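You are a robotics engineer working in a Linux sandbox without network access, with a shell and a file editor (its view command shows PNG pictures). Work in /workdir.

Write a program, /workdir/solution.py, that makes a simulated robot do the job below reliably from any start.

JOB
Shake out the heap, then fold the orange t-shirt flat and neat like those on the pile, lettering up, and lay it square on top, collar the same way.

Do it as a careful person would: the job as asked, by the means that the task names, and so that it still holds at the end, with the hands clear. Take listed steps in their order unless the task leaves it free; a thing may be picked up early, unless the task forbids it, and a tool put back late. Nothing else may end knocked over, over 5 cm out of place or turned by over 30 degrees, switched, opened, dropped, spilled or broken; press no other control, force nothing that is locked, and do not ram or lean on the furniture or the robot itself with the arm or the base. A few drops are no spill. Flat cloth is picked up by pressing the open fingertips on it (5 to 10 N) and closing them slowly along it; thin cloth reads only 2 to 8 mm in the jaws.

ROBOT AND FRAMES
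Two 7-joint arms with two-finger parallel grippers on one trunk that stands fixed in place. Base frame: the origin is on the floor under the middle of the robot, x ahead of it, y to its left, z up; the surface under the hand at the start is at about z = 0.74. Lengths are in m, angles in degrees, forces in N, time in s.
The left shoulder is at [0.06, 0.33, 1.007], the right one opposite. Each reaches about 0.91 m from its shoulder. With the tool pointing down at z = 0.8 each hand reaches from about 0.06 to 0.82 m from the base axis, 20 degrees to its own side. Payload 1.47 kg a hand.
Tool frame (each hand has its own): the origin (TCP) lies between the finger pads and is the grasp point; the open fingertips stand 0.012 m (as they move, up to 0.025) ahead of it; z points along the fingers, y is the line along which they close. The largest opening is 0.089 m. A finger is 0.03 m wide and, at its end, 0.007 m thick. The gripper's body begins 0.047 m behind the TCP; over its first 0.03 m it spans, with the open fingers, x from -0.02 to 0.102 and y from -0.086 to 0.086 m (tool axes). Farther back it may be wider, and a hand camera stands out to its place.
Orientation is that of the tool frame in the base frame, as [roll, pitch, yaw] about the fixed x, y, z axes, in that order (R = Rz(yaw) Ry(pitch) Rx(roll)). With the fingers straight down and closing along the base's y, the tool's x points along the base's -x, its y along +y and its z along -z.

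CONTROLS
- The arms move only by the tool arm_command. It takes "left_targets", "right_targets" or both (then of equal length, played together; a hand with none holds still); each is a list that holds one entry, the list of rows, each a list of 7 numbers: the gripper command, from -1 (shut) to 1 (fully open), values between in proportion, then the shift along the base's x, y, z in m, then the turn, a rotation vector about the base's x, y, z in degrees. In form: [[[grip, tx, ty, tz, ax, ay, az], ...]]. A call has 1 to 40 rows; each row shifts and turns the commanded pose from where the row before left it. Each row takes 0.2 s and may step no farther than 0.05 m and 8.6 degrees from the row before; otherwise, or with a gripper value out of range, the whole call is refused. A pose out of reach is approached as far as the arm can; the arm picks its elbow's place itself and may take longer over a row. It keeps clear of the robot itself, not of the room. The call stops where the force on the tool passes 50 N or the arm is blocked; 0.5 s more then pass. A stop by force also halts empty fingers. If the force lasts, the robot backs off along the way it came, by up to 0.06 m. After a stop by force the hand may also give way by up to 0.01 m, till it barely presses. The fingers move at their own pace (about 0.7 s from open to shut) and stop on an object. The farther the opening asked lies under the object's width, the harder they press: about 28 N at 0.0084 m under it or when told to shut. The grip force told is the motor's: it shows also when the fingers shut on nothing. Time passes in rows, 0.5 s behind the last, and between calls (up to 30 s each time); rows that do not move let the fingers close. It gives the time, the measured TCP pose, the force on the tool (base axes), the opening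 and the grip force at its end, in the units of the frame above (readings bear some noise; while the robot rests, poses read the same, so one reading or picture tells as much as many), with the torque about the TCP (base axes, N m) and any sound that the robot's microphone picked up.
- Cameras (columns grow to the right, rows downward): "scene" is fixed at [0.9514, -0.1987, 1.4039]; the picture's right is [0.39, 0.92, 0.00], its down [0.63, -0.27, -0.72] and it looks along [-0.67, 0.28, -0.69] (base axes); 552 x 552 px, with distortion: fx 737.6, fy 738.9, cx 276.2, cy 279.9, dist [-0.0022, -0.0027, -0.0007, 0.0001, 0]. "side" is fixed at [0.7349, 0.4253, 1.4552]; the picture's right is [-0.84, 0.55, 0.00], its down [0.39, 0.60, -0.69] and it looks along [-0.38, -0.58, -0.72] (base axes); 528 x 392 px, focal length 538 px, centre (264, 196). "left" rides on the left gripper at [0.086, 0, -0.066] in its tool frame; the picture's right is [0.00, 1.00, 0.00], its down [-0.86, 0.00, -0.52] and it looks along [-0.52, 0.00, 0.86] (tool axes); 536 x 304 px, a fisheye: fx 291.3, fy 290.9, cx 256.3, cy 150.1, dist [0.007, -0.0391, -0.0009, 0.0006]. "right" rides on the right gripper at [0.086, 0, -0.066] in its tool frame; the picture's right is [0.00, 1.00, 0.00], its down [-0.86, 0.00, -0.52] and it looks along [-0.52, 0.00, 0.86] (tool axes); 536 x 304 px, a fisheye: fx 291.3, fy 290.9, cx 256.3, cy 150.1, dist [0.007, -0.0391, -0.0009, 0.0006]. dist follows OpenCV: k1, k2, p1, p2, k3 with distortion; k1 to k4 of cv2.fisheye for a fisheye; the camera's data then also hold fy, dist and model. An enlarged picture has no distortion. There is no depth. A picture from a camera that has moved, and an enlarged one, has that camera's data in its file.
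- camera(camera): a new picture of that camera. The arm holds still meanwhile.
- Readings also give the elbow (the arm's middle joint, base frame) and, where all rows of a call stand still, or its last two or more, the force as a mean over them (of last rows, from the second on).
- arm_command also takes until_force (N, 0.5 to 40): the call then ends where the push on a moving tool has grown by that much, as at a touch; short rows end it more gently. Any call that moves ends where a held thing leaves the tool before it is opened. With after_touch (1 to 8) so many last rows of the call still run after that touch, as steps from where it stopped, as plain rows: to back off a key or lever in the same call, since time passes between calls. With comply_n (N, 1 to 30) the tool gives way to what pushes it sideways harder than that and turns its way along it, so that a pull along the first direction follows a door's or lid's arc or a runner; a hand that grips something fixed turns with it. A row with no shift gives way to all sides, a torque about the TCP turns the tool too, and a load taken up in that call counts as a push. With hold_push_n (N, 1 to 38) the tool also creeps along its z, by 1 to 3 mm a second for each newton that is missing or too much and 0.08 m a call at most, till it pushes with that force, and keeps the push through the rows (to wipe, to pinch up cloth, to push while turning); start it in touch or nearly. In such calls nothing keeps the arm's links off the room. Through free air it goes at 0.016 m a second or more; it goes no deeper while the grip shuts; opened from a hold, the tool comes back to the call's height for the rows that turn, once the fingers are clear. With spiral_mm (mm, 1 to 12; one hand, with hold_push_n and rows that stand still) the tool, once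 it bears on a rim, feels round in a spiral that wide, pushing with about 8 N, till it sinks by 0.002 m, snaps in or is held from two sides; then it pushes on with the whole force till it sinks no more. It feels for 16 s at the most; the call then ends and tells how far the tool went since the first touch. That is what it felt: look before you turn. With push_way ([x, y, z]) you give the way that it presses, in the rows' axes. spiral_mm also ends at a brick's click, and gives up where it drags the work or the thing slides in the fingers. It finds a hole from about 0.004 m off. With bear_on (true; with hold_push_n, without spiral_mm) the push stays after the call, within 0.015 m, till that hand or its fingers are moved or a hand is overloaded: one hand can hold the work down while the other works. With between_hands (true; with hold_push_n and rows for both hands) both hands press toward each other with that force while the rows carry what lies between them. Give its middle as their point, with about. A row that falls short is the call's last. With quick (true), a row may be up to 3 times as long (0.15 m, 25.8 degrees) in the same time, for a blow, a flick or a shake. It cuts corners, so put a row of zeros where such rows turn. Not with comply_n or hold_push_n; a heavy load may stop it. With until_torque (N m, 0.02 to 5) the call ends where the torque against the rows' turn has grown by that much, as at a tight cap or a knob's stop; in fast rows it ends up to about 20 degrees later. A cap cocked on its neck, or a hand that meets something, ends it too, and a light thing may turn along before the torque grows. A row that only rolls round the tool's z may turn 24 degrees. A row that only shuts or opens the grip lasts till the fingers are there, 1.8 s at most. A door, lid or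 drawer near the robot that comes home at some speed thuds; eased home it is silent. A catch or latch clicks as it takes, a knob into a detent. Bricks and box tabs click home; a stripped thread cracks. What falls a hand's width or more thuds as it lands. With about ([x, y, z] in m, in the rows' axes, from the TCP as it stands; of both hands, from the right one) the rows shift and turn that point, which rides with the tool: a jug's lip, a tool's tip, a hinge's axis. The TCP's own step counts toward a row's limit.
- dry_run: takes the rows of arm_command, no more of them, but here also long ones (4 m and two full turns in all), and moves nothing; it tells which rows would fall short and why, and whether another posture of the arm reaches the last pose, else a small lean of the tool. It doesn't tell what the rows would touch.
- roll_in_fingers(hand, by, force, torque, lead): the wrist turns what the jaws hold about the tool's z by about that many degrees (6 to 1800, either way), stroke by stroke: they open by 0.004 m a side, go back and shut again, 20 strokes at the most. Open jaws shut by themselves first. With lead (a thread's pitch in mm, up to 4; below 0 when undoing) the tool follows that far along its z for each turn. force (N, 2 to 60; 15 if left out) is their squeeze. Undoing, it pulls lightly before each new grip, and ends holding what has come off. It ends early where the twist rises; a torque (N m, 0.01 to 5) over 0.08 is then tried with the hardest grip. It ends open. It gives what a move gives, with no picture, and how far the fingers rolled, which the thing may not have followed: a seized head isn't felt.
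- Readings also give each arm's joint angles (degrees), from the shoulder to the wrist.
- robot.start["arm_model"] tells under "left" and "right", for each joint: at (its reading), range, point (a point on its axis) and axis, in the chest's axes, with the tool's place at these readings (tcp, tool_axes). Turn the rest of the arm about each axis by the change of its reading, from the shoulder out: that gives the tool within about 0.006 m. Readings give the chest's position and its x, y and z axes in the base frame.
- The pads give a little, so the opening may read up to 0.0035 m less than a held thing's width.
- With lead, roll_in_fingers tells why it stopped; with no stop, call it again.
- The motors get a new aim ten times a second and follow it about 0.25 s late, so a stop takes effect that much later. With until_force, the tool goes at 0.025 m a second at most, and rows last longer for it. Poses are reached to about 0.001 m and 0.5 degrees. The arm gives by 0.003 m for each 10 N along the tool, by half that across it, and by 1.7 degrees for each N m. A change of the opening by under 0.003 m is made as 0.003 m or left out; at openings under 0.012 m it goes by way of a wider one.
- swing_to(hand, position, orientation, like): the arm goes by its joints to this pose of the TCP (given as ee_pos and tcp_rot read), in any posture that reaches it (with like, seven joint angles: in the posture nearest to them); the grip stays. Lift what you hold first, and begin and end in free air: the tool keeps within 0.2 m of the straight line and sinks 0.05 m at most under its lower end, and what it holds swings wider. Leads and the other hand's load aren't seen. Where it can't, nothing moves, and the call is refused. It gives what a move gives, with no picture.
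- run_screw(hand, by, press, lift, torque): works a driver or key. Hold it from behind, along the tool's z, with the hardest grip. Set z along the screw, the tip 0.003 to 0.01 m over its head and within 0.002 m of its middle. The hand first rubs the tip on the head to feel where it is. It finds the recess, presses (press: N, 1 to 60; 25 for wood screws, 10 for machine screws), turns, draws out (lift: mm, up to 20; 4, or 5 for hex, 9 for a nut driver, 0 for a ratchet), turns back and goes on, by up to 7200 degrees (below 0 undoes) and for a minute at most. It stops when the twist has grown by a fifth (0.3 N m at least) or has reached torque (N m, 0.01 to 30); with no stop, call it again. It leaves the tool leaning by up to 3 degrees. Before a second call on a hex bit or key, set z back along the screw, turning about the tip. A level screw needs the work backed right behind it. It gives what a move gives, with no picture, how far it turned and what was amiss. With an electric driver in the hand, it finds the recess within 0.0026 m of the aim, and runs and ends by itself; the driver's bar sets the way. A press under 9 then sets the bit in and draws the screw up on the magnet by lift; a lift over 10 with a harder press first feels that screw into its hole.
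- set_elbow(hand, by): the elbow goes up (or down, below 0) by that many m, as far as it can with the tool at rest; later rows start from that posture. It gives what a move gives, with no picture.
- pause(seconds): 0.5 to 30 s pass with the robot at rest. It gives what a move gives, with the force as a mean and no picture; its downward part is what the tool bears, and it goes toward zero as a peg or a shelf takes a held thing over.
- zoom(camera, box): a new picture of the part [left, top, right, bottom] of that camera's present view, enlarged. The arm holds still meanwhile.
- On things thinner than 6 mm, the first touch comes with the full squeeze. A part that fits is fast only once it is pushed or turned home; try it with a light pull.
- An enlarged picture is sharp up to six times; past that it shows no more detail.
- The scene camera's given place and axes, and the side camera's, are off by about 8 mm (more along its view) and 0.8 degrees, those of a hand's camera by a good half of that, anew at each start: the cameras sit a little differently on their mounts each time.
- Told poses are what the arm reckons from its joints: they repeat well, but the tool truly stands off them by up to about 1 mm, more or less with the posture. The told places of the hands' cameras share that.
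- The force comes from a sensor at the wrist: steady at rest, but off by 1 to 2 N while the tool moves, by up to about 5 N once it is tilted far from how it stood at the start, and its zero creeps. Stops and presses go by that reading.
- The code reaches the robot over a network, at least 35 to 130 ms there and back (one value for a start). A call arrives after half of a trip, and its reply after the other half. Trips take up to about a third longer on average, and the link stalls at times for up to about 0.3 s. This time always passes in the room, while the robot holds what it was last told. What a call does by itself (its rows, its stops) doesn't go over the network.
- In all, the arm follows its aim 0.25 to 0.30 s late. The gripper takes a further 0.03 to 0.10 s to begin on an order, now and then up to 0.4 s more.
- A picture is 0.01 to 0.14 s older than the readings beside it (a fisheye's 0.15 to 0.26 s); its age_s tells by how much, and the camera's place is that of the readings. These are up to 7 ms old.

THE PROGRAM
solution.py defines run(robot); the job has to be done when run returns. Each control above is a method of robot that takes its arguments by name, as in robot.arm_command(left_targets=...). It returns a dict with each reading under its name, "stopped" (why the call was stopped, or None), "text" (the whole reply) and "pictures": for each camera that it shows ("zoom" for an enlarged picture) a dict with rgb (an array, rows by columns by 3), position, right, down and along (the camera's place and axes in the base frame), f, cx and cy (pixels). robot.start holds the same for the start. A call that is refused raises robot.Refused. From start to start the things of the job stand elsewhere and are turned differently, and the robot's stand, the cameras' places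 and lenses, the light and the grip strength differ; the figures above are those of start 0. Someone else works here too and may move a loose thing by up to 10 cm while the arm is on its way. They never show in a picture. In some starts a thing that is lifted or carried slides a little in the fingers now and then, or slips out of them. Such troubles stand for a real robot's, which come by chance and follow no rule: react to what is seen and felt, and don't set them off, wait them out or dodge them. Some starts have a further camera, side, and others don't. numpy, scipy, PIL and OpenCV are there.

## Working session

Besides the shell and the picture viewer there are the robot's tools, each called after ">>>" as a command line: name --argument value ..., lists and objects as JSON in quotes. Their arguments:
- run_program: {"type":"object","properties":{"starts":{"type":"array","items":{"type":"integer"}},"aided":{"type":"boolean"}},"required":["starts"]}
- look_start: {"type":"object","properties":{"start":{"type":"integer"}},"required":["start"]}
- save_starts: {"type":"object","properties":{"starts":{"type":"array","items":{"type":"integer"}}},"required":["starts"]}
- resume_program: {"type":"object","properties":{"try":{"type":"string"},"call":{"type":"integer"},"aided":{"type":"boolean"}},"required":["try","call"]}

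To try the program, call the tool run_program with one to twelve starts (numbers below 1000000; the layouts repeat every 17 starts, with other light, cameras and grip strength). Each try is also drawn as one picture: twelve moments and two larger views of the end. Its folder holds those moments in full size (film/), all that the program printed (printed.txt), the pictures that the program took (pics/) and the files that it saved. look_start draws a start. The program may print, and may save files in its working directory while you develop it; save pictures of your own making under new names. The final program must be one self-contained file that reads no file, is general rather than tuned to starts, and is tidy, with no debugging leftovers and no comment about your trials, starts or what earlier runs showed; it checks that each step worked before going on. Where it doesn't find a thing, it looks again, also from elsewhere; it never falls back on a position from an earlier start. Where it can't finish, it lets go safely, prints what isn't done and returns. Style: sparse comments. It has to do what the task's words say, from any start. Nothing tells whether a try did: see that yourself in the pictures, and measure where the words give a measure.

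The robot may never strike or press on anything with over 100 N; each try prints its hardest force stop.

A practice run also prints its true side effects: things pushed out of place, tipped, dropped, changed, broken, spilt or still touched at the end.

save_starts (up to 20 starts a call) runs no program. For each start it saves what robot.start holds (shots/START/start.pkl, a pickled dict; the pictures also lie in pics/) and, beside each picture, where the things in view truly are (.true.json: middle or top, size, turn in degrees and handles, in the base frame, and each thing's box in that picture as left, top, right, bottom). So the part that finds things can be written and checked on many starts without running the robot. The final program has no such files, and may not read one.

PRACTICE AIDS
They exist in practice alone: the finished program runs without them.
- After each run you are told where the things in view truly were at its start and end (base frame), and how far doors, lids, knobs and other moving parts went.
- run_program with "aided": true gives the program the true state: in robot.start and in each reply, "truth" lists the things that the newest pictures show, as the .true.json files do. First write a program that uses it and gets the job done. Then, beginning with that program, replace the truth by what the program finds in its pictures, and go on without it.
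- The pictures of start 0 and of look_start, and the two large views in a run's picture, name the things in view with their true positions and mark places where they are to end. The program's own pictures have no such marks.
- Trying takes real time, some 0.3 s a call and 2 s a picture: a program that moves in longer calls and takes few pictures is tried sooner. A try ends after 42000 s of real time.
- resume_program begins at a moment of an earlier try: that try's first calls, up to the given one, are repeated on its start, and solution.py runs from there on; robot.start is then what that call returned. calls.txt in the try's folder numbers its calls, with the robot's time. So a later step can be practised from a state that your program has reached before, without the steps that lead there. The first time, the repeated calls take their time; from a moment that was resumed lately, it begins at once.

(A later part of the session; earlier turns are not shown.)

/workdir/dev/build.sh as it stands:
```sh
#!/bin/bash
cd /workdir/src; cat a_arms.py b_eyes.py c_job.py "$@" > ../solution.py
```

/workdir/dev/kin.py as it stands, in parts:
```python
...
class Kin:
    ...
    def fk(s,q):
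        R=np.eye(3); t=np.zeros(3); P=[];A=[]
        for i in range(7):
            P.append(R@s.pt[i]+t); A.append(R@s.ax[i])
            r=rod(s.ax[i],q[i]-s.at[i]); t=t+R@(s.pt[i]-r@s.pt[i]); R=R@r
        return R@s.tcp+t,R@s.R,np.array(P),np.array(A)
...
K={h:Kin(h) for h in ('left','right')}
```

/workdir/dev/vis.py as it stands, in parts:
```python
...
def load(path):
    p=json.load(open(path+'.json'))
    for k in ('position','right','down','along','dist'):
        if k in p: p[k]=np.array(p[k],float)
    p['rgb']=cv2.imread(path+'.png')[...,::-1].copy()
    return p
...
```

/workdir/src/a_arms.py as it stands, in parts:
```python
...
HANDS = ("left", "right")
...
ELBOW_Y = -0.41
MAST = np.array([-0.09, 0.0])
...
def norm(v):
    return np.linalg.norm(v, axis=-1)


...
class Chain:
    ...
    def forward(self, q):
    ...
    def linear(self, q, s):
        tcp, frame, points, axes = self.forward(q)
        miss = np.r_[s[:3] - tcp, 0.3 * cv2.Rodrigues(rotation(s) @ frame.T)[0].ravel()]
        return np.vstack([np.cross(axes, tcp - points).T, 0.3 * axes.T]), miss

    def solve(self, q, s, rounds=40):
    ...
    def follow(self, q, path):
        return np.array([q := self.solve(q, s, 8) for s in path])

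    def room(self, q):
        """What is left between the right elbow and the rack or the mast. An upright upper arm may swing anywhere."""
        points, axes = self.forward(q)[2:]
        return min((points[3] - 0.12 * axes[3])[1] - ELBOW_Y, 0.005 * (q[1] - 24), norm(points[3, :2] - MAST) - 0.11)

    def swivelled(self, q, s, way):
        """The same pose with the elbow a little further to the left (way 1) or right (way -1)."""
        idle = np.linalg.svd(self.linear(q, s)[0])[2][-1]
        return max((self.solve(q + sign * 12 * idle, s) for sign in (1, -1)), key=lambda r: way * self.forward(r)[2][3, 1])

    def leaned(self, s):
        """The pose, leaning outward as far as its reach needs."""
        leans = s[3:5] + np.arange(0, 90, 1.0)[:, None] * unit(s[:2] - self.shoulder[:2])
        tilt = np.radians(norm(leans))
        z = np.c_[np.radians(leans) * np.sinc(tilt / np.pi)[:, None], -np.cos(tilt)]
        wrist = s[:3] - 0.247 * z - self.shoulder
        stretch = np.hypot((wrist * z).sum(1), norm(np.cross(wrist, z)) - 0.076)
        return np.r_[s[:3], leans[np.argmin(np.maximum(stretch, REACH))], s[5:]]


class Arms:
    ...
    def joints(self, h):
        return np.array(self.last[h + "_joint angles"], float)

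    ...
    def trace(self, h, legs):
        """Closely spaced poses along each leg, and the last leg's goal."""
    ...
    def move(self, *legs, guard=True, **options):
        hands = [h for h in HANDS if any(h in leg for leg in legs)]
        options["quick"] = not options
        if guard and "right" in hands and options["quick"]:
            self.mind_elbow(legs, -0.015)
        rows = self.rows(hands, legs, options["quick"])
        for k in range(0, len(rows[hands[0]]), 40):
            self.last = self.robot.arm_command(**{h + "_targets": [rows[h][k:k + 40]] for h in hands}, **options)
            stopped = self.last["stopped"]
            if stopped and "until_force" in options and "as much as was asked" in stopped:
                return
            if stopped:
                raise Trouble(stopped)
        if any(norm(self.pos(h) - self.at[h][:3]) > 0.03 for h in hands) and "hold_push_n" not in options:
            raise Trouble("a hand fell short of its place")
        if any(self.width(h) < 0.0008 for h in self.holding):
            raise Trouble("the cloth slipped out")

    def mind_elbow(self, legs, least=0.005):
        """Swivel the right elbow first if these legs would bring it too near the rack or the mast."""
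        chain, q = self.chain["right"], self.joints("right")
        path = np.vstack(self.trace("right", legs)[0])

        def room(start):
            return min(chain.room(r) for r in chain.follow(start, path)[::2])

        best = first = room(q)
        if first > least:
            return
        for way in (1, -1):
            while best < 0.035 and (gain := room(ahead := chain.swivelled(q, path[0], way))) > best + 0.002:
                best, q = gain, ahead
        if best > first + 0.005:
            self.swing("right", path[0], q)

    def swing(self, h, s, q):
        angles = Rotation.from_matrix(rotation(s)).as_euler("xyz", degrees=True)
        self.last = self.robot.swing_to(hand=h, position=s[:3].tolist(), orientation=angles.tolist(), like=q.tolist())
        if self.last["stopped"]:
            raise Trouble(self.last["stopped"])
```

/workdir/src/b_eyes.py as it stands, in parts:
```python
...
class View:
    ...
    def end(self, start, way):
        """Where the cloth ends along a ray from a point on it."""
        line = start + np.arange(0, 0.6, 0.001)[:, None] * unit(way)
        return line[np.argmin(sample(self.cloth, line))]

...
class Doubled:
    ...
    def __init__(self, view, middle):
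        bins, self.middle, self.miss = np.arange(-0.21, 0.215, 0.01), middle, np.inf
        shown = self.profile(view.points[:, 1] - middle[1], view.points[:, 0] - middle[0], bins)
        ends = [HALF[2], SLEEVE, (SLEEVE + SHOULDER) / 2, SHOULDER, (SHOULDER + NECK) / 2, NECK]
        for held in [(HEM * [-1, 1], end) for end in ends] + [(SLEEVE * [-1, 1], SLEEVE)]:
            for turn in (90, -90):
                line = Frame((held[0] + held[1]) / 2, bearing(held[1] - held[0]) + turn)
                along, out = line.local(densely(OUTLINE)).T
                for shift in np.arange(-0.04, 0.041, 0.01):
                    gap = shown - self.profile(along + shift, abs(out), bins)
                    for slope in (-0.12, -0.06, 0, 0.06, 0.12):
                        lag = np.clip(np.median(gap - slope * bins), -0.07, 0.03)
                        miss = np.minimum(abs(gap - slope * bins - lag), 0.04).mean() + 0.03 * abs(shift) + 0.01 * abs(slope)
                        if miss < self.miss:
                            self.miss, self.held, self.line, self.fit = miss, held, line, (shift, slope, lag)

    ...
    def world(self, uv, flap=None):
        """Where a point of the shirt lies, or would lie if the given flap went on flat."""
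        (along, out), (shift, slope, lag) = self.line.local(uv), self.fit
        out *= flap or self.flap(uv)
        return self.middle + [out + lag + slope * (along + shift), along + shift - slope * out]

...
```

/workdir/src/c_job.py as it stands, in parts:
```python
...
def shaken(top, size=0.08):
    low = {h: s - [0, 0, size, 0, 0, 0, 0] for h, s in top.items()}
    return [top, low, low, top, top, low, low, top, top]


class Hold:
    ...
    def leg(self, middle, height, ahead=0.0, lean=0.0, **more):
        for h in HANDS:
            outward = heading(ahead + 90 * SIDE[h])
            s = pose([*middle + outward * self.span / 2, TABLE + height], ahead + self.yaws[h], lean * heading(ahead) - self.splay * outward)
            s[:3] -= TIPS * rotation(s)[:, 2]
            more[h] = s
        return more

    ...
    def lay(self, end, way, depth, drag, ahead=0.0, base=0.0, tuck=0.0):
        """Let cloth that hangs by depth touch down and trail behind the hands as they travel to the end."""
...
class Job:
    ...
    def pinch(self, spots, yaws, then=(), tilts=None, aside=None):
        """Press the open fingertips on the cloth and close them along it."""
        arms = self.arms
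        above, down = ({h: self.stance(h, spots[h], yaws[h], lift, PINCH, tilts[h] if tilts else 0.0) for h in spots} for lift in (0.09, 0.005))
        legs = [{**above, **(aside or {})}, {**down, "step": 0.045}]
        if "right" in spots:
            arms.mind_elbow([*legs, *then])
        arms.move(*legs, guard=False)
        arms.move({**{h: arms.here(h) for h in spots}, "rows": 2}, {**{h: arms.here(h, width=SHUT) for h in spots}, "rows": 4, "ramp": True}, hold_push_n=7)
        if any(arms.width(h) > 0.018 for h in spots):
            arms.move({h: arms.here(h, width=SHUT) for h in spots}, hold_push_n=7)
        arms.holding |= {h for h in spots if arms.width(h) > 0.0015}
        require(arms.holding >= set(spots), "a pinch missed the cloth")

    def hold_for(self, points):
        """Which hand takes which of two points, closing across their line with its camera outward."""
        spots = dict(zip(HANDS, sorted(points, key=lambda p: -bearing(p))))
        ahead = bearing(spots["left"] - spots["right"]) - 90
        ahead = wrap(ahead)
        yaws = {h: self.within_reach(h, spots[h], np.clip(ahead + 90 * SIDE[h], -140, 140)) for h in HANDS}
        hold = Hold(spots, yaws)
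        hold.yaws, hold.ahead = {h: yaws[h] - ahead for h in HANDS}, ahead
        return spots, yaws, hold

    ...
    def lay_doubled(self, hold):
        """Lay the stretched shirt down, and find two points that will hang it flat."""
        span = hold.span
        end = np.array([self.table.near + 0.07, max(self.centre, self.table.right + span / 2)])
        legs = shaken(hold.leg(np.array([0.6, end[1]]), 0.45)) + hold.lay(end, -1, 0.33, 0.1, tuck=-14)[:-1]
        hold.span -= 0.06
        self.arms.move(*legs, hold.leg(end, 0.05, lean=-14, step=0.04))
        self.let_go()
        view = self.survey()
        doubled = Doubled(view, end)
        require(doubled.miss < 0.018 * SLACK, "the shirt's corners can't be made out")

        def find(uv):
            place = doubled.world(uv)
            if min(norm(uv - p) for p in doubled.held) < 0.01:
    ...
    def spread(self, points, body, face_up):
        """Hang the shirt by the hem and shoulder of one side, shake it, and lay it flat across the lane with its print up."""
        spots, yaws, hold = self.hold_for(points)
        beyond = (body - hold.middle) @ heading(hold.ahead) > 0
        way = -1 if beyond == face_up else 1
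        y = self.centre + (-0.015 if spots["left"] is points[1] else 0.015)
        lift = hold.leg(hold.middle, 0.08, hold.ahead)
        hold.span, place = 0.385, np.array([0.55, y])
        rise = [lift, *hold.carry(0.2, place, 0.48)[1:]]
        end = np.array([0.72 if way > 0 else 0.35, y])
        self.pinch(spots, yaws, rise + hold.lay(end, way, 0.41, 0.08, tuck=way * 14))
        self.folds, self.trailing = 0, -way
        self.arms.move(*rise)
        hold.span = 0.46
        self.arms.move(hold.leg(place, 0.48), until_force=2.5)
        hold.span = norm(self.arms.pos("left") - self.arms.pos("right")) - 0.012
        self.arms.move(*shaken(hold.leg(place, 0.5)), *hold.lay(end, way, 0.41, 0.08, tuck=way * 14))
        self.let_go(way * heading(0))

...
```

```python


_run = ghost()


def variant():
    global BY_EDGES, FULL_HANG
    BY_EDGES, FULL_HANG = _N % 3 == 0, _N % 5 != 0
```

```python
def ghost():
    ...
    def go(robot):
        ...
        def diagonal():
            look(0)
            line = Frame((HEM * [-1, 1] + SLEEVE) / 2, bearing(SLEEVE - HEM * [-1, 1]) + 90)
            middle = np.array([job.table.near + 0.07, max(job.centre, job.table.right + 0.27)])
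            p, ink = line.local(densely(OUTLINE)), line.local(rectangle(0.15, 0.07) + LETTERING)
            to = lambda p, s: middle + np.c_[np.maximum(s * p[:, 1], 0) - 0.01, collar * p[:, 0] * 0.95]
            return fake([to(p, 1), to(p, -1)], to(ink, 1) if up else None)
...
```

```bash
cd /workdir; python3 - <<'E'
import pickle,sys,numpy as np
sys.path.insert(0,'dev')
from kin import *
C=pickle.load(open('dev/calls4.pkl','rb'))
best=[]
for n,kind,a,r0,r in C:
    for h in ('left','right'):
        if h+'_joint angles' in r:
            e=K[h].fk(np.radians(r[h+'_joint angles']))[2][3]; best.append((round(float(np.linalg.norm(e[:2]-[-0.09,0])),3),n,h,e.round(2).tolist(),r[h+'_joint angles'],r[h+'_ee_pos'],str(r.get('stopped'))[:60]))
best.sort(key=lambda b:b[0])
for b in best[:8]: print(b)
print(sorted(abs(b[4][5]) for b in best)[:10])
E
```

```text
(0.076, 9, 'right', [-0.08, -0.08, 1.06], [130, 78, -86, 124, 83, 80, 107], [0.315, 0.0533, 0.7684], 'None')
(0.079, 9, 'right', [-0.09, -0.08, 1.06], [131, 78, -86, 124, 83, 80, 107], [0.315, 0.053, 0.7685], 'None')
(0.104, 16, 'right', [-0.04, -0.09, 1.16], [125, 60, -92, 155, 75, 64, 8], [0.343, -0.2041, 0.7761], 'None')
(0.12, 16, 'right', [-0.02, -0.1, 1.18], [121, 58, -107, 145, 58, 73, 12], [0.3827, -0.2028, 0.866], 'None')
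(0.121, 13, 'right', [-0.02, -0.1, 1.18], [121, 54, -86, 149, 72, 58, -48], [0.3631, -0.1688, 0.7693], 'None')
(0.123, 13, 'right', [-0.01, -0.1, 1.18], [120, 54, -86, 148, 72, 58, -48], [0.3648, -0.1681, 0.77], 'None')
(0.138, 16, 'right', [0.03, -0.06, 1.14], [107, 66, -103, 132, 64, 83, 45], [0.4386, -0.1887, 0.8831], 'None')
(0.138, 16, 'right', [0.03, -0.06, 1.14], [107, 66, -103, 132, 64, 83, 45], [0.4386, -0.1885, 0.883], 'None')
[10, 16, 18, 18, 21, 23, 24, 24, 24, 24]
```

```bash
cd /workdir; python3 - <<'E'
s=open('src/a_arms.py').read()
old=s[s.index('    def room(self, q):'):s.index('    def leaned(self, s):')]
new='''    def room(self, q):
        """How far a posture is from the mast, joint limits and a straight wrist, and the right elbow from the rack, as a length."""
        points, axes = self.forward(q)[2:]
        margins = [norm(points[3, :2] - MAST) - 0.09, 0.003 * (abs(self.limits.T - q)[:, [0, 1, 2, 4]].min() - 12), 0.003 * (abs(q[5]) - 12)]
        if self.shoulder[1] < 0:
            margins += [(points[3] - 0.12 * axes[3])[1] - ELBOW_Y, 0.005 * (q[1] - 24)]
        return min(margins)

    def swivels(self, q, s, count=6):
        """Other postures for the same pose, with the elbow ever further to either side."""
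        for way in (1, -1):
            other, last = q, way * np.linalg.svd(self.linear(q, s)[0])[2][-1]
            for _ in range(count):
                idle = np.linalg.svd(self.linear(other, s)[0])[2][-1]
                last = idle * np.sign(idle @ last)
                other = self.solve(other + 18 * last, s)
                yield other

'''
s=s.replace(old,new)
old=s[s.index('    def mind_elbow(self'):s.index('    def swing(self')]
new='''    def mind_elbows(self, legs, least=0.01):
        """Swivel an elbow first if these legs would otherwise lead its arm into a tight posture."""
        for h in HANDS:
            if any(h in leg for leg in legs):
                chain, q, path = self.chain[h], self.joints(h), np.vstack(self.trace(h, legs)[0])[::3]

                def room(start):
                    return min(0.04, *map(chain.room, chain.follow(start, path)))

                now = room(q)
                if now < least:
                    best = max(chain.swivels(q, path[0]), key=lambda other: room(other) - 1e-4 * norm(other - q))
                    if room(best) > now + 0.008:
                        self.swing(h, path[0], best)

'''
s=s.replace(old,new)
s=s.replace('''        if guard and "right" in hands and options["quick"]:
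            self.mind_elbow(legs, -0.015)''','''        if guard and options["quick"]:
            self.mind_elbows(legs, -0.02 if self.holding else 0.01)''')
open('src/a_arms.py','w').write(s)
s=open('src/c_job.py').read()
s=s.replace('''        if "right" in spots:
            arms.mind_elbow([*legs, *then])
''','''        arms.mind_elbows([*legs, *then])
''')
s=s.replace('''        end = np.array([self.table.near + 0.07, max(self.centre, self.table.right + span / 2)])
        legs = shaken(hold.leg(np.array([0.6, end[1]]), 0.45)) + hold.lay(end, -1, 0.33, 0.1, tuck=-14)[:-1]
        hold.span -= 0.06
        self.arms.move(*legs, hold.leg(end, 0.05, lean=-14, step=0.04))''','''        end = np.array([0.74, max(self.centre, self.table.right + span / 2)])
        legs = shaken(hold.leg(np.array([0.55, end[1]]), 0.45)) + hold.lay(end, 1, 0.33, 0.08)[:-1]
        hold.span -= 0.06
        self.arms.move(*legs, hold.leg(end, 0.05, step=0.04))''')
s=s.replace("tuck=way * 14","tuck=14")
open('src/c_job.py','w').write(s)
s=open('src/b_eyes.py').read()
s=s.replace("view.points[:, 0] - middle[0], bins)","middle[0] - view.points[:, 0], bins)")
s=s.replace("[out + lag + slope * (along + shift), along","[-out - lag - slope * (along + shift), along")
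open('src/b_eyes.py','w').write(s)
s=open('src/y_ghost.py').read()
s=s.replace("np.array([job.table.near + 0.07, max","np.array([0.74, max").replace("np.c_[np.maximum(s * p[:, 1], 0) - 0.01,","np.c_[-np.maximum(s * p[:, 1], 0) + 0.01,")
open('src/y_ghost.py','w').write(s)
s=open('dev/mock2.py').read()
s=s.replace("<0.10)","<0.085)")
open('dev/mock2.py','w').write(s)
E
cat > dev/mocks.sh <<'E'
#!/bin/bash
cd /workdir; for n in $(seq 0 16); do (OMP_NUM_THREADS=1 python3 dev/mock2.py $n > /tmp/m$n.txt 2>&1) & if (( n % 2 )); then wait; fi; done; wait; for n in $(seq 0 16); do echo "== $n $(grep -c swing_to /tmp/m$n.txt) swings $(grep '^\[' /tmp/m$n.txt | tail -1) $(tail -1 /tmp/m$n.txt)"; grep -B3 -E '^    !|TROUBLE|Error' /tmp/m$n.txt | grep -E '^\[|^    !|TROUBLE|Error' | cut -c1-150; done
E
chmod +x dev/mocks.sh; dev/build.sh z_dev.py y_ghost.py v_ghost.py; dev/mocks.sh
```

```text
== 0 3 swings [77 t=129.1] zoom left [] cpu 11.155224323272705
== 1 5 swings [79 t=134.1] zoom left [] cpu 12.131319761276245
== 2 2 swings [70 t=118.6] zoom left [] cpu 11.115718603134155
[40 t=61.9] arm_command 9 {} 
    ! left row 6 fast joint [ 26.  10. -29.   2.  14.  -6.  10.]
== 3 2 swings [70 t=118.4] zoom left [] cpu 9.982490062713623
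== 4 3 swings [77 t=130.5] zoom left [] cpu 11.980673789978027
[46 t=72.3] arm_command 9 {} 
    ! left row 6 fast joint [ 27.   9. -29.   2.  13.  -6.  11.]
[74 t=126.9] arm_command 29 {} 
    ! right row 13 fast joint [-11.  11. -26. -19.  16.  -4.  15.]
== 5 3 swings [77 t=129.5] zoom left [] cpu 11.367226362228394
== 6 2 swings [66 t=117.2] zoom left [] cpu 8.237430334091187
[38 t=61.5] arm_command 9 {} 
    ! left row 6 fast joint [ 30.  11. -34.  -1.  20.  -3.   4.]
== 7 4 swings [72 t=121.6] zoom left [] cpu 9.796605110168457
[69 t=118.1] arm_command 6 {} 
    ! ELBOW row 3 [-0.01 -0.1   1.22] [-0.05 -0.07  1.11] [123.  68. -82. 100.  82.  74. -68.]
== 8 5 swings [79 t=133.5] zoom left [] cpu 12.368231773376465
[46 t=73.1] arm_command 9 {} 
    ! left row 6 fast joint [ 31.  11. -34.  -0.  20.  -3.   4.]
== 9 5 swings [79 t=134.3] zoom left [] cpu 10.567239046096802
== 10 2 swings [70 t=116.4] zoom left [] cpu 12.192514419555664
[40 t=61.9] arm_command 9 {} 
    ! left row 6 fast joint [ 27.   9. -29.   2.  12.  -6.  11.]
    ! left row 6 at limit [ 61.  15. -22. 119.   8.  47. 174.]
== 11 3 swings [71 t=120.3] zoom left [] cpu 12.69735860824585
== 12 3 swings [73 t=128.9] zoom left [] cpu 11.573004722595215
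[44 t=71.9] arm_command 9 {} 
    ! left row 6 fast joint [ 26.  10. -29.   2.  14.  -6.  10.]
== 13 5 swings [75 t=132.3] zoom left [] cpu 12.26943063735962
== 14 4 swings [68 t=120.4] zoom left [] cpu 11.436609029769897
[38 t=61.3] arm_command 9 {} 
    ! left row 6 fast joint [ 30.  12. -33.  -1.  21.  -3.   4.]
== 15 4 swings [72 t=120.2] zoom left [] cpu 11.307245969772339
== 16 2 swings [76 t=128.8] zoom left [] cpu 10.798992156982422
[46 t=72.9] arm_command 9 {} 
    ! left row 6 fast joint [ 27.   9. -29.   2.  13.  -6.  11.]
```

```bash
cd /workdir; sed -i 's/np.clip(ahead + 90 \* SIDE\[h\], -140, 140)/np.clip(ahead + 90 * SIDE[h], -125, 125)/' src/c_job.py; dev/build.sh z_dev.py y_ghost.py v_ghost.py; python3 dev/mock2.py 10 | grep -E '!|TROUBLE|cpu'
```

```text
cpu 9.522837162017822
```

>>> run_program --starts '[0,1,2,4,5,6,8,10,11,12,14,15]' --aided true

```text
start 0: the program ran to its end; ended at 119 s after 46 calls; force stops 0; side effects: none; picture: runs/007_start0/film.png
truly, at the start (base frame, m): orange t-shirt middle [0.559, 0.04, 0.775], its own corners (two of the hem, then the upper outer ends) [[0.64, 0.036, 0.742], [0.564, 0.017, 0.741], [0.542, 0.138, 0.741], [0.62, -0.033, 0.743]], the middle of its top edge [0.468, 0.093, 0.741], 17% lying open; folded orange t-shirt middle [0.516, 0.367, 0.771], turned -92.0 degrees; folded orange t-shirt middle [0.522, 0.367, 0.75], turned -93.0 degrees
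truly, at the end (base frame, m): orange t-shirt middle [0.925, -0.158, 0.774], its own corners (two of the hem, then the upper outer ends) [[0.967, -0.075, 0.742], [0.983, -0.148, 0.741], [0.869, -0.16, 0.741], [0.964, -0.179, 0.801]], the middle of its top edge [0.962, -0.189, 0.768], 16% lying open; folded orange t-shirt middle [0.516, 0.367, 0.771], turned -92.0 degrees; folded orange t-shirt middle [0.522, 0.367, 0.75], turned -93.0 degrees
CRASH

start 1: the program ran to its end; ended at 199 s after 74 calls; force stops 0; side effects: none; picture: runs/007_start1/film.png
truly, at the start (base frame, m): orange t-shirt middle [0.559, 0.04, 0.775], its own corners (two of the hem, then the upper outer ends) [[0.64, 0.035, 0.742], [0.564, 0.017, 0.741], [0.542, 0.138, 0.741], [0.62, -0.033, 0.743]], the middle of its top edge [0.468, 0.093, 0.741], 17% lying open; folded orange t-shirt middle [0.512, 0.411, 0.771], turned -84.0 degrees; folded orange t-shirt middle [0.522, 0.418, 0.75], turned -85.0 degrees
truly, at the end (base frame, m): orange t-shirt middle [0.946, -0.135, 0.77], its own corners (two of the hem, then the upper outer ends) [[1.051, -0.103, 0.742], [0.99, -0.145, 0.741], [0.977, -0.087, 0.741], [0.882, -0.158, 0.742]], the middle of its top edge [0.893, -0.101, 0.742], 20% lying open

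start 2: the program ran to its end; ended at 154 s after 62 calls; force stops 0; side effects: none; picture: runs/007_start2/film.png
truly, at the start (base frame, m): orange t-shirt middle [0.559, 0.04, 0.775], its own corners (two of the hem, then the upper outer ends) [[0.64, 0.035, 0.742], [0.564, 0.017, 0.741], [0.542, 0.138, 0.741], [0.62, -0.033, 0.743]], the middle of its top edge [0.468, 0.093, 0.741], 17% lying open
truly, at the end (base frame, m): orange t-shirt middle [0.946, -0.136, 0.773], its own corners (two of the hem, then the upper outer ends) [[1.043, -0.13, 0.742], [0.968, -0.159, 0.743], [0.964, -0.082, 0.741], [0.875, -0.161, 0.748]], the middle of its top edge [0.889, -0.105, 0.742], 18% lying open; folded orange t-shirt middle [0.517, 0.414, 0.771], turned -107.0 degrees; folded orange t-shirt middle [0.523, 0.411, 0.75], turned -108.0 degrees
CRASH

start 4: the program ran to its end; ended at 105 s after 46 calls; force stops 0; side effects: none; picture: runs/007_start4/film.png
truly, at the start (base frame, m): orange t-shirt middle [0.559, 0.04, 0.775], its own corners (two of the hem, then the upper outer ends) [[0.64, 0.035, 0.742], [0.564, 0.017, 0.741], [0.542, 0.138, 0.741], [0.62, -0.033, 0.743]], the middle of its top edge [0.468, 0.093, 0.741], 17% lying open; folded orange t-shirt middle [0.494, 0.378, 0.771], turned -68.0 degrees; folded orange t-shirt middle [0.501, 0.383, 0.75], turned -69.0 degrees
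truly, at the end (base frame, m): orange t-shirt middle [0.946, -0.133, 0.774], its own corners (two of the hem, then the upper outer ends) [[0.929, -0.203, 0.742], [0.93, -0.037, 0.743], [0.915, -0.08, 0.741], [0.912, -0.164, 0.775]], the middle of its top edge [0.95, -0.17, 0.77], 17% lying open; folded orange t-shirt middle [0.494, 0.378, 0.771], turned -68.0 degrees; folded orange t-shirt middle [0.501, 0.383, 0.75], turned -69.0 degrees
CRASH

start 5: the program ran to its end; ended at 177 s after 70 calls; force stops 0; side effects: none; picture: runs/007_start5/film.png
truly, at the start (base frame, m): orange t-shirt middle [0.559, 0.04, 0.775], its own corners (two of the hem, then the upper outer ends) [[0.64, 0.036, 0.742], [0.564, 0.017, 0.741], [0.542, 0.138, 0.741], [0.62, -0.033, 0.743]], the middle of its top edge [0.468, 0.093, 0.741], 17% lying open; folded orange t-shirt middle [0.504, 0.374, 0.771], turned -71.0 degrees; folded orange t-shirt middle [0.511, 0.382, 0.75], turned -73.0 degrees
truly, at the end (base frame, m): orange t-shirt middle [0.913, -0.144, 0.771], its own corners (two of the hem, then the upper outer ends) [[1.007, -0.118, 0.745], [0.875, -0.109, 0.741], [0.847, -0.15, 0.741], [0.985, -0.113, 0.774]], the middle of its top edge [0.99, -0.176, 0.76], 18% lying open

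start 6: the program ran to its end; ended at 177 s after 60 calls; force stops 0; side effects: none; picture: runs/007_start6/film.png
truly, at the start (base frame, m): orange t-shirt middle [0.527, 0.01, 0.775], its own corners (two of the hem, then the upper outer ends) [[0.446, 0.015, 0.742], [0.522, 0.033, 0.741], [0.544, -0.088, 0.741], [0.466, 0.083, 0.743]], the middle of its top edge [0.618, -0.043, 0.741], 17% lying open; folded orange t-shirt middle [0.451, 0.353, 0.771], turned -116.0 degrees; folded orange t-shirt middle [0.457, 0.356, 0.75], turned -117.0 degrees
truly, at the end (base frame, m): orange t-shirt middle [0.956, -0.132, 0.767], its own corners (two of the hem, then the upper outer ends) [[0.919, -0.152, 0.742], [0.937, -0.144, 0.765], [0.871, -0.219, 0.749], [0.948, -0.045, 0.741]], the middle of its top edge [0.926, -0.148, 0.743], 18% lying open; folded orange t-shirt middle [0.451, 0.353, 0.771], turned -116.0 degrees; folded orange t-shirt middle [0.457, 0.356, 0.75], turned -117.0 degrees
CRASH

start 8: the program ran to its end; ended at 124 s after 50 calls; force stops 0; side effects: none; picture: runs/007_start8/film.png
truly, at the start (base frame, m): orange t-shirt middle [0.527, 0.01, 0.775], its own corners (two of the hem, then the upper outer ends) [[0.446, 0.015, 0.742], [0.522, 0.033, 0.741], [0.544, -0.088, 0.741], [0.466, 0.083, 0.743]], the middle of its top edge [0.618, -0.043, 0.741], 17% lying open; folded orange t-shirt middle [0.39, 0.35, 0.771], turned -93.0 degrees; folded orange t-shirt middle [0.396, 0.349, 0.75], turned -95.0 degrees
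truly, at the end (base frame, m): orange t-shirt middle [0.952, -0.144, 0.767], its own corners (two of the hem, then the upper outer ends) [[0.911, -0.137, 0.742], [0.931, -0.148, 0.756], [0.878, -0.256, 0.747], [0.927, -0.046, 0.743]], the middle of its top edge [0.935, -0.136, 0.742], 19% lying open; folded orange t-shirt middle [0.39, 0.35, 0.771], turned -93.0 degrees; folded orange t-shirt middle [0.396, 0.349, 0.75], turned -95.0 degrees
CRASH

start 10: the program ran to its end; ended at 166 s after 62 calls; force stops 0; side effects: none; picture: runs/007_start10/film.png
truly, at the start (base frame, m): orange t-shirt middle [0.559, 0.04, 0.775], its own corners (two of the hem, then the upper outer ends) [[0.64, 0.035, 0.742], [0.564, 0.017, 0.741], [0.542, 0.138, 0.741], [0.62, -0.033, 0.743]], the middle of its top edge [0.468, 0.093, 0.741], 17% lying open; folded orange t-shirt middle [0.53, 0.368, 0.771], turned -96.0 degrees; folded orange t-shirt middle [0.536, 0.364, 0.75], turned -97.0 degrees
truly, at the end (base frame, m): orange t-shirt middle [0.935, -0.153, 0.772], its own corners (two of the hem, then the upper outer ends) [[1.038, -0.158, 0.742], [0.954, -0.176, 0.741], [0.949, -0.087, 0.741], [0.882, -0.172, 0.744]], the middle of its top edge [0.893, -0.119, 0.741], 18% lying open; folded orange t-shirt middle [0.53, 0.368, 0.771], turned -96.0 degrees; folded orange t-shirt middle [0.536, 0.364, 0.75], turned -97.0 degrees
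CRASH

start 11: the program ran to its end; ended at 180 s after 66 calls; force stops 0; side effects: none; picture: runs/007_start11/film.png
truly, at the start (base frame, m): orange t-shirt middle [0.527, 0.01, 0.775], its own corners (two of the hem, then the upper outer ends) [[0.446, 0.015, 0.742], [0.522, 0.033, 0.741], [0.544, -0.088, 0.741], [0.466, 0.083, 0.743]], the middle of its top edge [0.618, -0.043, 0.741], 17% lying open; folded orange t-shirt middle [0.435, 0.34, 0.771], turned -78.0 degrees; folded orange t-shirt middle [0.443, 0.349, 0.75], turned -79.0 degrees
truly, at the end (base frame, m): orange t-shirt middle [0.959, -0.127, 0.769], its own corners (two of the hem, then the upper outer ends) [[0.924, -0.147, 0.742], [0.946, -0.155, 0.758], [0.895, -0.216, 0.744], [0.931, -0.047, 0.742]], the middle of its top edge [0.941, -0.135, 0.742], 17% lying open

start 12: the program ran to its end; ended at 157 s after 65 calls; force stops 0; side effects: none; picture: runs/007_start12/film.png
truly, at the start (base frame, m): orange t-shirt middle [0.559, 0.04, 0.775], its own corners (two of the hem, then the upper outer ends) [[0.64, 0.035, 0.742], [0.564, 0.017, 0.741], [0.542, 0.138, 0.741], [0.62, -0.033, 0.743]], the middle of its top edge [0.468, 0.093, 0.741], 17% lying open; folded orange t-shirt middle [0.456, 0.394, 0.771], turned -95.0 degrees; folded orange t-shirt middle [0.462, 0.391, 0.75], turned -96.0 degrees
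truly, at the end (base frame, m): orange t-shirt middle [0.907, -0.137, 0.772], its own corners (two of the hem, then the upper outer ends) [[0.949, -0.121, 0.741], [0.814, -0.091, 0.742], [0.887, -0.148, 0.741], [0.992, -0.131, 0.747]], the middle of its top edge [0.961, -0.17, 0.742], 18% lying open; folded orange t-shirt middle [0.456, 0.394, 0.771], turned -95.0 degrees; folded orange t-shirt middle [0.462, 0.391, 0.75], turned -96.0 degrees
CRASH

start 14: the program ran to its end; ended at 154 s after 59 calls; force stops 0; side effects: none; picture: runs/007_start14/film.png
truly, at the start (base frame, m): orange t-shirt middle [0.527, 0.01, 0.775], its own corners (two of the hem, then the upper outer ends) [[0.446, 0.015, 0.742], [0.522, 0.033, 0.741], [0.544, -0.088, 0.741], [0.466, 0.083, 0.743]], the middle of its top edge [0.618, -0.043, 0.741], 17% lying open; folded orange t-shirt middle [0.428, 0.335, 0.771], turned -94.0 degrees; folded orange t-shirt middle [0.434, 0.333, 0.75], turned -95.0 degrees
truly, at the end (base frame, m): orange t-shirt middle [0.96, -0.137, 0.769], its own corners (two of the hem, then the upper outer ends) [[0.922, -0.14, 0.742], [0.934, -0.149, 0.757], [0.86, -0.19, 0.741], [0.929, -0.05, 0.744]], the middle of its top edge [0.952, -0.151, 0.742], 18% lying open; folded orange t-shirt middle [0.428, 0.335, 0.771], turned -94.0 degrees; folded orange t-shirt middle [0.434, 0.333, 0.75], turned -95.0 degrees
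CRASH

start 15: the program ran to its end; ended at 178 s after 67 calls; force stops 0; side effects: none; picture: runs/007_start15/film.png
truly, at the start (base frame, m): orange t-shirt middle [0.559, 0.04, 0.775], its own corners (two of the hem, then the upper outer ends) [[0.64, 0.036, 0.742], [0.564, 0.017, 0.741], [0.542, 0.138, 0.741], [0.62, -0.033, 0.743]], the middle of its top edge [0.468, 0.093, 0.741], 17% lying open; folded orange t-shirt middle [0.449, 0.393, 0.771], turned -82.0 degrees; folded orange t-shirt middle [0.458, 0.401, 0.75], turned -84.0 degrees
truly, at the end (base frame, m): orange t-shirt middle [0.946, -0.137, 0.774], its own corners (two of the hem, then the upper outer ends) [[1.068, -0.14, 0.742], [0.977, -0.157, 0.743], [0.952, -0.071, 0.741], [0.895, -0.185, 0.741]], the middle of its top edge [0.902, -0.109, 0.742], 18% lying open
```

```bash
cd /workdir; for n in 0 1 2 4 5 6 8 10 11 12 14 15; do f=runs/007_start$n/log.txt; echo "== $n $(grep -c swing_to $f) swings"; grep -E 'offset|= Table|= Pile' $f | cut -c1-110; grep -E -B3 '^    !|TROUBLE|STOP' $f | grep -E '^\[|^    !|TROUBLE' | cut -c1-200; grep -A30 Traceback $f | tail -5 | cut -c1-200; done
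```

```text
== 0 2 swings
  = offset [0.0048 0.0035]
  = Table {'near': 0.28, 'right': -0.268}
  = Pile {'frame': ('Frame', [0.515, 0.365], 0.0), 'width': 0.206, 'length': 0.234, 'whole': np.True_, 'corner
                ~~~~~~~~~~~~~~~~~~~^^^^^^^^^^^^^^^^^^^^^^^^^^^^^^^^^^^^^^^^^^^^^^^^^^^^^^^^^^^^^^^^^^^^^^^^^^^^^^^
  File "solution.py", line 972, in call
    r = getattr(self.r, name)(**k)
== 1 8 swings
  = offset [0.006  0.0048]
  = Table {'near': 0.276, 'right': -0.266}
  = Pile {'frame': ('Frame', [0.509, 0.41], 8.13), 'width': 0.209, 'length': 0.235, 'whole': np.True_, 'corner
  = Pile {'frame': ('Frame', [0.508, 0.415], 7.595), 'width': 0.209, 'length': 0.235, 'whole': np.True_, 'corn
== 2 5 swings
  = offset [ 0.0024 -0.0053]
  = Table {'near': 0.278, 'right': -0.272}
  = Pile {'frame': ('Frame', [0.516, 0.414], -17.103), 'width': 0.21, 'length': 0.234, 'whole': np.True_, 'cor
  = Pile {'frame': ('Frame', [0.515, 0.414], -16.991), 'width': 0.21, 'length': 0.234, 'whole': np.True_, 'cor
[62 t=153.6] arm_command 25 {} 
    ! left hand out of reach, approached as far as the arm can: row 2 (row 2: the arm would meet the other arm; short by 0.065 m and 0.0 degrees)
TROUBLE in stack : a hand fell short of its place
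                                                                                                                                                                                                        
  File "solution.py", line 215, in move
    raise Trouble("a hand fell short of its place")
<run_path>.Trouble: a hand fell short of its place

== 4 2 swings
  = offset [ 0.0018 -0.0002]
  = Table {'near': 0.276, 'right': -0.268}
  = Pile {'frame': ('Frame', [0.493, 0.379], 23.199), 'width': 0.21, 'length': 0.236, 'whole': np.True_, 'corn
                ~~~~~~~~~~~~~~~~~~~^^^^^^^^^^^^^^^^^^^^^^^^^^^^^^^^^^^^^^^^^^^^^^^^^^^^^^^^^^^^^^^^^^^^^^^^^^^^^^^
  File "solution.py", line 972, in call
    r = getattr(self.r, name)(**k)
== 5 4 swings
  = offset [-0.0008 -0.005 ]
  = Table {'near': 0.282, 'right': -0.27}
  = Pile {'frame': ('Frame', [0.504, 0.371], 18.886), 'width': 0.207, 'length': 0.231, 'whole': np.True_, 'cor
  = Pile {'frame': ('Frame', [0.504, 0.374], 18.886), 'width': 0.207, 'length': 0.231, 'whole': np.True_, 'cor
== 6 5 swings
  = offset [ 0.0004 -0.0075]
  = Table {'near': 0.23, 'right': -0.318}
  = Pile {'frame': ('Frame', [0.45, 0.353], -26.053), 'width': 0.209, 'length': 0.232, 'whole': np.True_, 'cor
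  = Pile {'frame': ('Frame', [0.45, 0.352], -25.906), 'width': 0.208, 'length': 0.232, 'whole': np.True_, 'cor
[60 t=176.9] arm_command 8 {} 
    ! left hand out of reach, approached as far as the arm can: row 5 (row 5: the arm would meet the other arm; short by 0.022 m and 3.0 degrees)
TROUBLE in pinch : a hand fell short of its place
                                                                                                                                                                                                        
  File "solution.py", line 215, in move
    raise Trouble("a hand fell short of its place")
<run_path>.Trouble: a hand fell short of its place

== 8 6 swings
  = offset [-0.0047  0.0035]
  = Table {'near': 0.228, 'right': -0.314}
  = Pile {'frame': ('Frame', [0.394, 0.349], 0.0), 'width': 0.206, 'length': 0.24, 'whole': np.True_, 'corners
                ~~~~~~~~~~~~~~~~~~~^^^^^^^^^^^^^^^^^^^^^^^^^^^^^^^^^^^^^^^^^^^^^^^^^^^^^^^^^^^^^^^^^^^^^^^^^^^^^^^
  File "solution.py", line 972, in call
    r = getattr(self.r, name)(**k)
== 10 5 swings
  = offset [-0.0002 -0.0027]
  = Table {'near': 0.278, 'right': -0.268}
  = Pile {'frame': ('Frame', [0.528, 0.368], -3.814), 'width': 0.207, 'length': 0.235, 'whole': np.True_, 'cor
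  = Pile {'frame': ('Frame', [0.528, 0.368], -4.086), 'width': 0.207, 'length': 0.235, 'whole': np.True_, 'cor
[62 t=165.5] arm_command 25 {} 
    ! left hand out of reach, approached as far as the arm can: row 1 (row 1: the arm would meet the other arm; short by 0.025 m and 0.0 degrees)
TROUBLE in stack : a hand fell short of its place
                                                                                                                                                                                                        
  File "solution.py", line 215, in move
    raise Trouble("a hand fell short of its place")
<run_path>.Trouble: a hand fell short of its place

== 11 6 swings
  = offset [0.0022 0.002 ]
  = Table {'near': 0.23, 'right': -0.318}
  = Pile {'frame': ('Frame', [0.434, 0.337], 11.592), 'width': 0.208, 'length': 0.231, 'whole': np.True_, 'cor
  = Pile {'frame': ('Frame', [0.433, 0.339], 12.095), 'width': 0.208, 'length': 0.232, 'whole': np.True_, 'cor
== 12 4 swings
  = offset [0.0054 0.004 ]
  = Table {'near': 0.274, 'right': -0.27}
  = Pile {'frame': ('Frame', [0.455, 0.394], -2.793), 'width': 0.211, 'length': 0.241, 'whole': np.True_, 'cor
  = Pile {'frame': ('Frame', [0.454, 0.396], -5.195), 'width': 0.214, 'length': 0.238, 'whole': np.True_, 'cor
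[65 t=157.0] arm_command 8 {} 
    ! left hand out of reach, approached as far as the arm can: row 6 (row 6: the arm would meet the other arm; short by 0.051 m and 8.0 degrees)
TROUBLE in pinch : a hand fell short of its place
                                                                                                                                                                                                        
  File "solution.py", line 215, in move
    raise Trouble("a hand fell short of its place")
<run_path>.Trouble: a hand fell short of its place

== 14 4 swings
  = offset [-0.0035  0.0017]
  = Table {'near': 0.226, 'right': -0.316}
  = Pile {'frame': ('Frame', [0.427, 0.335], -1.975), 'width': 0.209, 'length': 0.238, 'whole': np.True_, 'cor
  = Pile {'frame': ('Frame', [0.428, 0.334], -1.736), 'width': 0.209, 'length': 0.238, 'whole': np.True_, 'cor
[59 t=153.5] arm_command 8 {} 
    ! left hand out of reach, approached as far as the arm can: row 6 (row 6: the arm would meet the other arm; short by 0.025 m and 1.0 degrees)
TROUBLE in pinch : a hand fell short of its place
                                                                                                                                                                                                        
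  File "solution.py", line 215, in move
    raise Trouble("a hand fell short of its place")
<run_path>.Trouble: a hand fell short of its place

== 15 7 swings
  = offset [-0.0059  0.0007]
  = Table {'near': 0.274, 'right': -0.266}
  = Pile {'frame': ('Frame', [0.446, 0.395], 6.34), 'width': 0.213, 'length': 0.236, 'whole': np.True_, 'corne
  = Pile {'frame': ('Frame', [0.447, 0.394], 7.125), 'width': 0.212, 'length': 0.237, 'whole': np.True_, 'corn
```

```bash
cd /workdir; for n in 0 4 8; do f=runs/007_start$n/log.txt; echo == $n; grep -B14 Traceback $f | cut -c1-170; tail -3 $f | cut -c1-400; done; grep -i -E 'refus' runs/007_start{0,4,8}/{log,calls}.txt | cut -c1-500; echo; grep -E '^\[|^>' runs/007_start1/log.txt | cut -c1-90
```

```text
== 0
    l p=[0.445, 0.007, 0.764] w=0.0000 f=[-1.8, 1.4, 7.5] q=[60, 26, -20, 121, 16, 35, 154] 
    r p=[0.728, -0.229, 0.764] w=0.0000 f=[-2.8, -1.6, 6.9] q=[40, 73, -63, 64, 62, 74, 24] room 0.098
[42 t=108.2] arm_command 8 {} 
    l p=[0.55, 0.171, 1.244] w=0.0000 f=[0.0, 0.6, 0.2] q=[41, 16, -34, 54, 11, 106, 87] 
    r p=[0.55, -0.214, 1.243] w=0.0000 f=[0.6, 0.0, 0.2] q=[58, 34, -92, 51, 43, 117, 82] room 0.049
[43 t=109.2] arm_command 1 {} 
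    l p=[0.55, 0.187, 1.245] w=0.0000 f=[0.0, 0.0, 0.1] q=[40, 16, -34, 52, 10, 108, 86] 
    r p=[0.55, -0.232, 1.246] w=0.0000 f=[-0.1, -0.4, 0.4] q=[54, 34, -90, 49, 43, 119, 81] room 0.048
[44 t=116.7] arm_command 33 {} 
    l p=[0.35, 0.182, 0.78] w=0.0000 f=[0.4, -0.1, 0.1] q=[56, -4, -30, 159, -5, 25, 105] 
    r p=[0.35, -0.226, 0.78] w=0.0000 f=[0.1, -0.5, 0.5] q=[121, 60, -93, 155, 74, 64, 59] room 0.019
[45 t=118.7] arm_command 6 {} 
    l p=[0.31, 0.182, 0.89] w=0.0504 f=[0.0, -0.1, 0.0] q=[52, -33, -22, 158, -14, 53, 117] 
    r p=[0.31, -0.225, 0.89] w=0.0499 f=[-0.3, 0.0, 0.4] q=[137, 68, -122, 157, 53, 82, 67] room 0.030
Traceback (most recent call last):
Refused: it found no way there; nothing moved

== 4
    l p=[0.445, 0.004, 0.764] w=0.0000 f=[-1.0, 0.8, 5.7] q=[36, 25, 5, 121, -4, 34, 168] 
    r p=[0.729, -0.228, 0.764] w=0.0000 f=[-0.3, -0.7, 6.2] q=[37, 68, -52, 65, 52, 69, 26] room 0.113
[42 t=94.2] arm_command 8 {} 
    l p=[0.55, 0.157, 1.243] w=0.0000 f=[-0.4, 0.7, -0.1] q=[20, 13, -1, 56, 0, 103, 94] 
    r p=[0.549, -0.228, 1.242] w=0.0000 f=[-0.1, 0.3, -0.2] q=[55, 28, -80, 51, 34, 115, 84] room 0.022
[43 t=95.1] arm_command 1 {} 
    l p=[0.55, 0.173, 1.246] w=0.0000 f=[-0.2, 0.6, -0.3] q=[19, 15, -2, 52, 1, 106, 92] 
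    r p=[0.55, -0.246, 1.246] w=0.0000 f=[0.2, 0.4, 0.0] q=[54, 28, -80, 51, 34, 116, 83] room 0.020
[44 t=102.7] arm_command 33 {} 
    l p=[0.35, 0.167, 0.78] w=0.0000 f=[-0.1, 0.9, -0.1] q=[26, -3, 4, 157, 1, 25, 103] 
    r p=[0.35, -0.241, 0.78] w=0.0000 f=[0.2, -0.2, 0.0] q=[122, 41, -95, 158, 62, 47, 63] room 0.080
[45 t=104.5] arm_command 6 {} 
    l p=[0.31, 0.167, 0.89] w=0.0499 f=[-0.1, 0.6, 0.0] q=[28, -29, 6, 157, 3, 52, 105] 
    r p=[0.31, -0.24, 0.89] w=0.0499 f=[-0.3, 0.5, -0.2] q=[143, 60, -127, 159, 46, 74, 70] room 0.059
Traceback (most recent call last):
Refused: it found no way there; nothing moved

== 8
    l p=[0.447, -0.035, 0.765] w=0.0000 f=[-1.0, 1.2, 7.7] q=[38, 29, 5, 114, -4, 37, 171] 
    r p=[0.732, -0.274, 0.765] w=0.0016 f=[-1.4, -0.5, 6.3] q=[34, 68, -54, 65, 53, 70, 22] room 0.113
[46 t=112.2] arm_command 8 {} 
    l p=[0.55, 0.138, 1.242] w=0.0000 f=[-0.2, 0.1, 0.2] q=[21, 14, 1, 55, 0, 102, 97] 
    r p=[0.55, -0.246, 1.241] w=0.0000 f=[0.3, 0.0, 0.4] q=[55, 29, -82, 52, 34, 116, 82] room 0.025
[47 t=113.8] arm_command 1 {} 
    l p=[0.55, 0.157, 1.247] w=0.0000 f=[0.0, 0.4, 0.2] q=[19, 14, 0, 54, 0, 104, 94] 
    r p=[0.55, -0.265, 1.246] w=0.0000 f=[0.3, 0.0, 0.3] q=[50, 29, -80, 49, 35, 118, 80] room 0.026
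[48 t=121.2] arm_command 33 {} 
    l p=[0.35, 0.15, 0.78] w=0.0000 f=[-0.3, 0.1, 0.2] q=[27, -1, 5, 156, 0, 26, 107] 
    r p=[0.35, -0.259, 0.78] w=0.0000 f=[0.2, 0.0, 0.7] q=[120, 45, -96, 158, 66, 51, 58] room 0.069
[49 t=123.2] arm_command 6 {} 
    l p=[0.309, 0.151, 0.89] w=0.0500 f=[-0.2, 0.2, 0.2] q=[29, -26, 7, 155, 4, 51, 108] 
    r p=[0.31, -0.259, 0.89] w=0.0500 f=[0.2, -0.3, 0.2] q=[139, 62, -127, 160, 46, 75, 66] room 0.050
Traceback (most recent call last):
Refused: it found no way there; nothing moved

runs/007_start0/log.txt:    raise Refused(got["refused"])
runs/007_start0/log.txt:Refused: it found no way there; nothing moved
runs/007_start4/log.txt:    raise Refused(got["refused"])
runs/007_start4/log.txt:Refused: it found no way there; nothing moved
runs/007_start8/log.txt:    raise Refused(got["refused"])
runs/007_start8/log.txt:Refused: it found no way there; nothing moved

> begin
[1 t=1.5] arm_command 3 {} 
[2 t=5.0] swing_to 0 {'hand': 'right'} 
[3 t=7.2] arm_command 7 {} 
[4 t=7.2] zoom left [([[0.64, 0.035, 0.742], [0.564, 0.017, 0.741], [0.542, 0.138, 0.741],
[5 t=10.0] arm_command 5 {} 
[6 t=10.0] zoom left [([[0.64, 0.035, 0.742], [0.564, 0.017, 0.741], [0.542, 0.138, 0.741]
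> find_pile
[7 t=12.6] arm_command 4 {} 
[8 t=12.6] zoom left [([[0.64, 0.035, 0.742], [0.564, 0.017, 0.741], [0.542, 0.138, 0.741]
[9 t=15.5] arm_command 4 {} 
[10 t=15.5] zoom left [([[0.64, 0.035, 0.742], [0.564, 0.017, 0.741], [0.542, 0.138, 0.741
> pinch {'right': [0.545, -0.031]} {'right': 76.713}
[11 t=17.5] arm_command 6 {} 
[12 t=20.8] arm_command 6 {'hold_push_n': 7} 
[13 t=24.8] arm_command 9 {} 
[14 t=28.1] swing_to 0 {'hand': 'right'} 
[15 t=31.3] arm_command 8 {} 
> untangle ('View', 0.029, 300)
> pinch {'right': [0.62, 0.03]} {'right': -34.109}
[16 t=34.5] arm_command 8 {} 
[17 t=37.3] arm_command 6 {'hold_push_n': 7} 
> take_lowest right
[18 t=41.7] arm_command 18 {} 
[19 t=45.0] arm_command 9 {} 
[20 t=45.0] camera left [([[1.051, -0.103, 0.742], [0.99, -0.145, 0.741], [0.977, -0.087, 
> pinch {'left': [0.62, 0.03]} {'left': 64.983}
[21 t=47.1] arm_command 6 {} 
[22 t=49.5] arm_command 6 {'hold_push_n': 7} 
[23 t=51.6] arm_command 3 {} 
> take_lowest left
[24 t=56.1] arm_command 18 {} 
[25 t=59.4] arm_command 9 {} 
[26 t=59.4] camera right [([[1.051, -0.103, 0.742], [0.99, -0.145, 0.741], [0.977, -0.087,
> pinch {'right': [0.62, 0.03]} {'right': -40.236}
[27 t=61.1] swing_to 0 {'hand': 'right'} 
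[28 t=63.0] arm_command 6 {} 
[29 t=65.8] arm_command 6 {'hold_push_n': 7} 
[30 t=67.2] arm_command 3 {} 
> take_lowest right
[31 t=72.4] arm_command 18 {} 
[32 t=75.3] arm_command 7 {} 
[33 t=75.3] camera left [([[1.051, -0.103, 0.742], [0.99, -0.145, 0.741], [0.977, -0.087, 
> pinch {'left': [0.62, 0.03]} {'left': 64.983}
[34 t=77.5] arm_command 6 {} 
[35 t=80.4] arm_command 6 {'hold_push_n': 7} 
[36 t=83.1] arm_command 6 {} 
[37 t=84.8] arm_command 1 {} 
> lay_doubled ('Hold', 0.538)
[38 t=91.9] arm_command 31 {} 
[39 t=93.9] arm_command 6 {} 
[40 t=95.9] arm_command 6 {} 
[41 t=95.9] zoom left [([[1.051, -0.103, 0.742], [0.99, -0.145, 0.741], [0.977, -0.087, 0.
> spread [[0.741, 0.256], [0.446, 0.003]] [0.622, -0.034] True
> pinch {'left': [0.741, 0.256], 'right': [0.446, 0.003]} {'left': 40.598, 'right': -125.0
[42 t=98.7] arm_command 9 {} 
[43 t=101.4] arm_command 6 {'hold_push_n': 7} 
[44 t=104.0] arm_command 8 {} 
[45 t=105.0] arm_command 1 {} 
[46 t=112.5] arm_command 33 {} 
[47 t=114.5] arm_command 6 {} 
[48 t=116.8] swing_to 0 {'hand': 'right'} 
[49 t=118.9] arm_command 7 {} 
[50 t=118.9] zoom left [([[1.051, -0.103, 0.742], [0.99, -0.145, 0.741], [0.977, -0.087, 0
> fold_line ('View', 0.176, 687)
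> fold_side [[0.596, 0.229], [0.617, -0.179]]
> pinch {'left': [0.596, 0.229], 'right': [0.617, -0.179]} {'left': 93.065, 'right': -86.9
[51 t=122.7] arm_command 8 {} 
[52 t=130.5] arm_command 6 {'hold_push_n': 7} 
[53 t=136.3] arm_command 21 {} 
[54 t=139.0] arm_command 6 {} 
[55 t=141.8] arm_command 6 {} 
[56 t=141.8] zoom left [([[1.051, -0.103, 0.742], [0.99, -0.145, 0.741], [0.977, -0.087, 0
> fold_line ('View', 0.137, 685)
> fold_side [[0.46, 0.22], [0.48, -0.192]]
> pinch {'left': [0.46, 0.22], 'right': [0.48, -0.192]} {'left': 92.891, 'right': -87.109}
[57 t=145.8] swing_to 0 {'hand': 'left'} 
[58 t=149.1] arm_command 9 {} 
[59 t=157.6] arm_command 6 {'hold_push_n': 7} 
[60 t=161.8] arm_command 13 {} 
[61 t=164.9] arm_command 8 {} 
[62 t=166.2] swing_to 0 {'hand': 'right'} 
[63 t=169.1] arm_command 6 {} 
[64 t=169.1] zoom left [([[1.051, -0.103, 0.742], [0.99, -0.145, 0.741], [0.977, -0.087, 0
> middle_line ('View', 0.098, 685)
> stack ('Frame', [0.572, 0.018], -87.053) 0.211
> find_pile
[65 t=171.3] arm_command 5 {} 
[66 t=171.3] zoom left [([[1.051, -0.103, 0.742], [0.99, -0.145, 0.741], [0.977, -0.087, 0
> pinch {'left': [0.663, 0.023], 'right': [0.482, 0.013]} {'left': 2.947, 'right': 2.947}
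[67 t=174.1] swing_to 0 {'hand': 'left'} 
[68 t=175.8] swing_to 0 {'hand': 'right'} 
[69 t=178.7] arm_command 10 {} 
[70 t=186.8] arm_command 6 {'hold_push_n': 7} 
[71 t=193.7] arm_command 29 {} 
[72 t=195.6] arm_command 6 {} 
[73 t=198.5] arm_command 7 {} 
[74 t=198.5] zoom left [([[1.051, -0.103, 0.742], [0.99, -0.145, 0.741], [0.977, -0.087, 0
```

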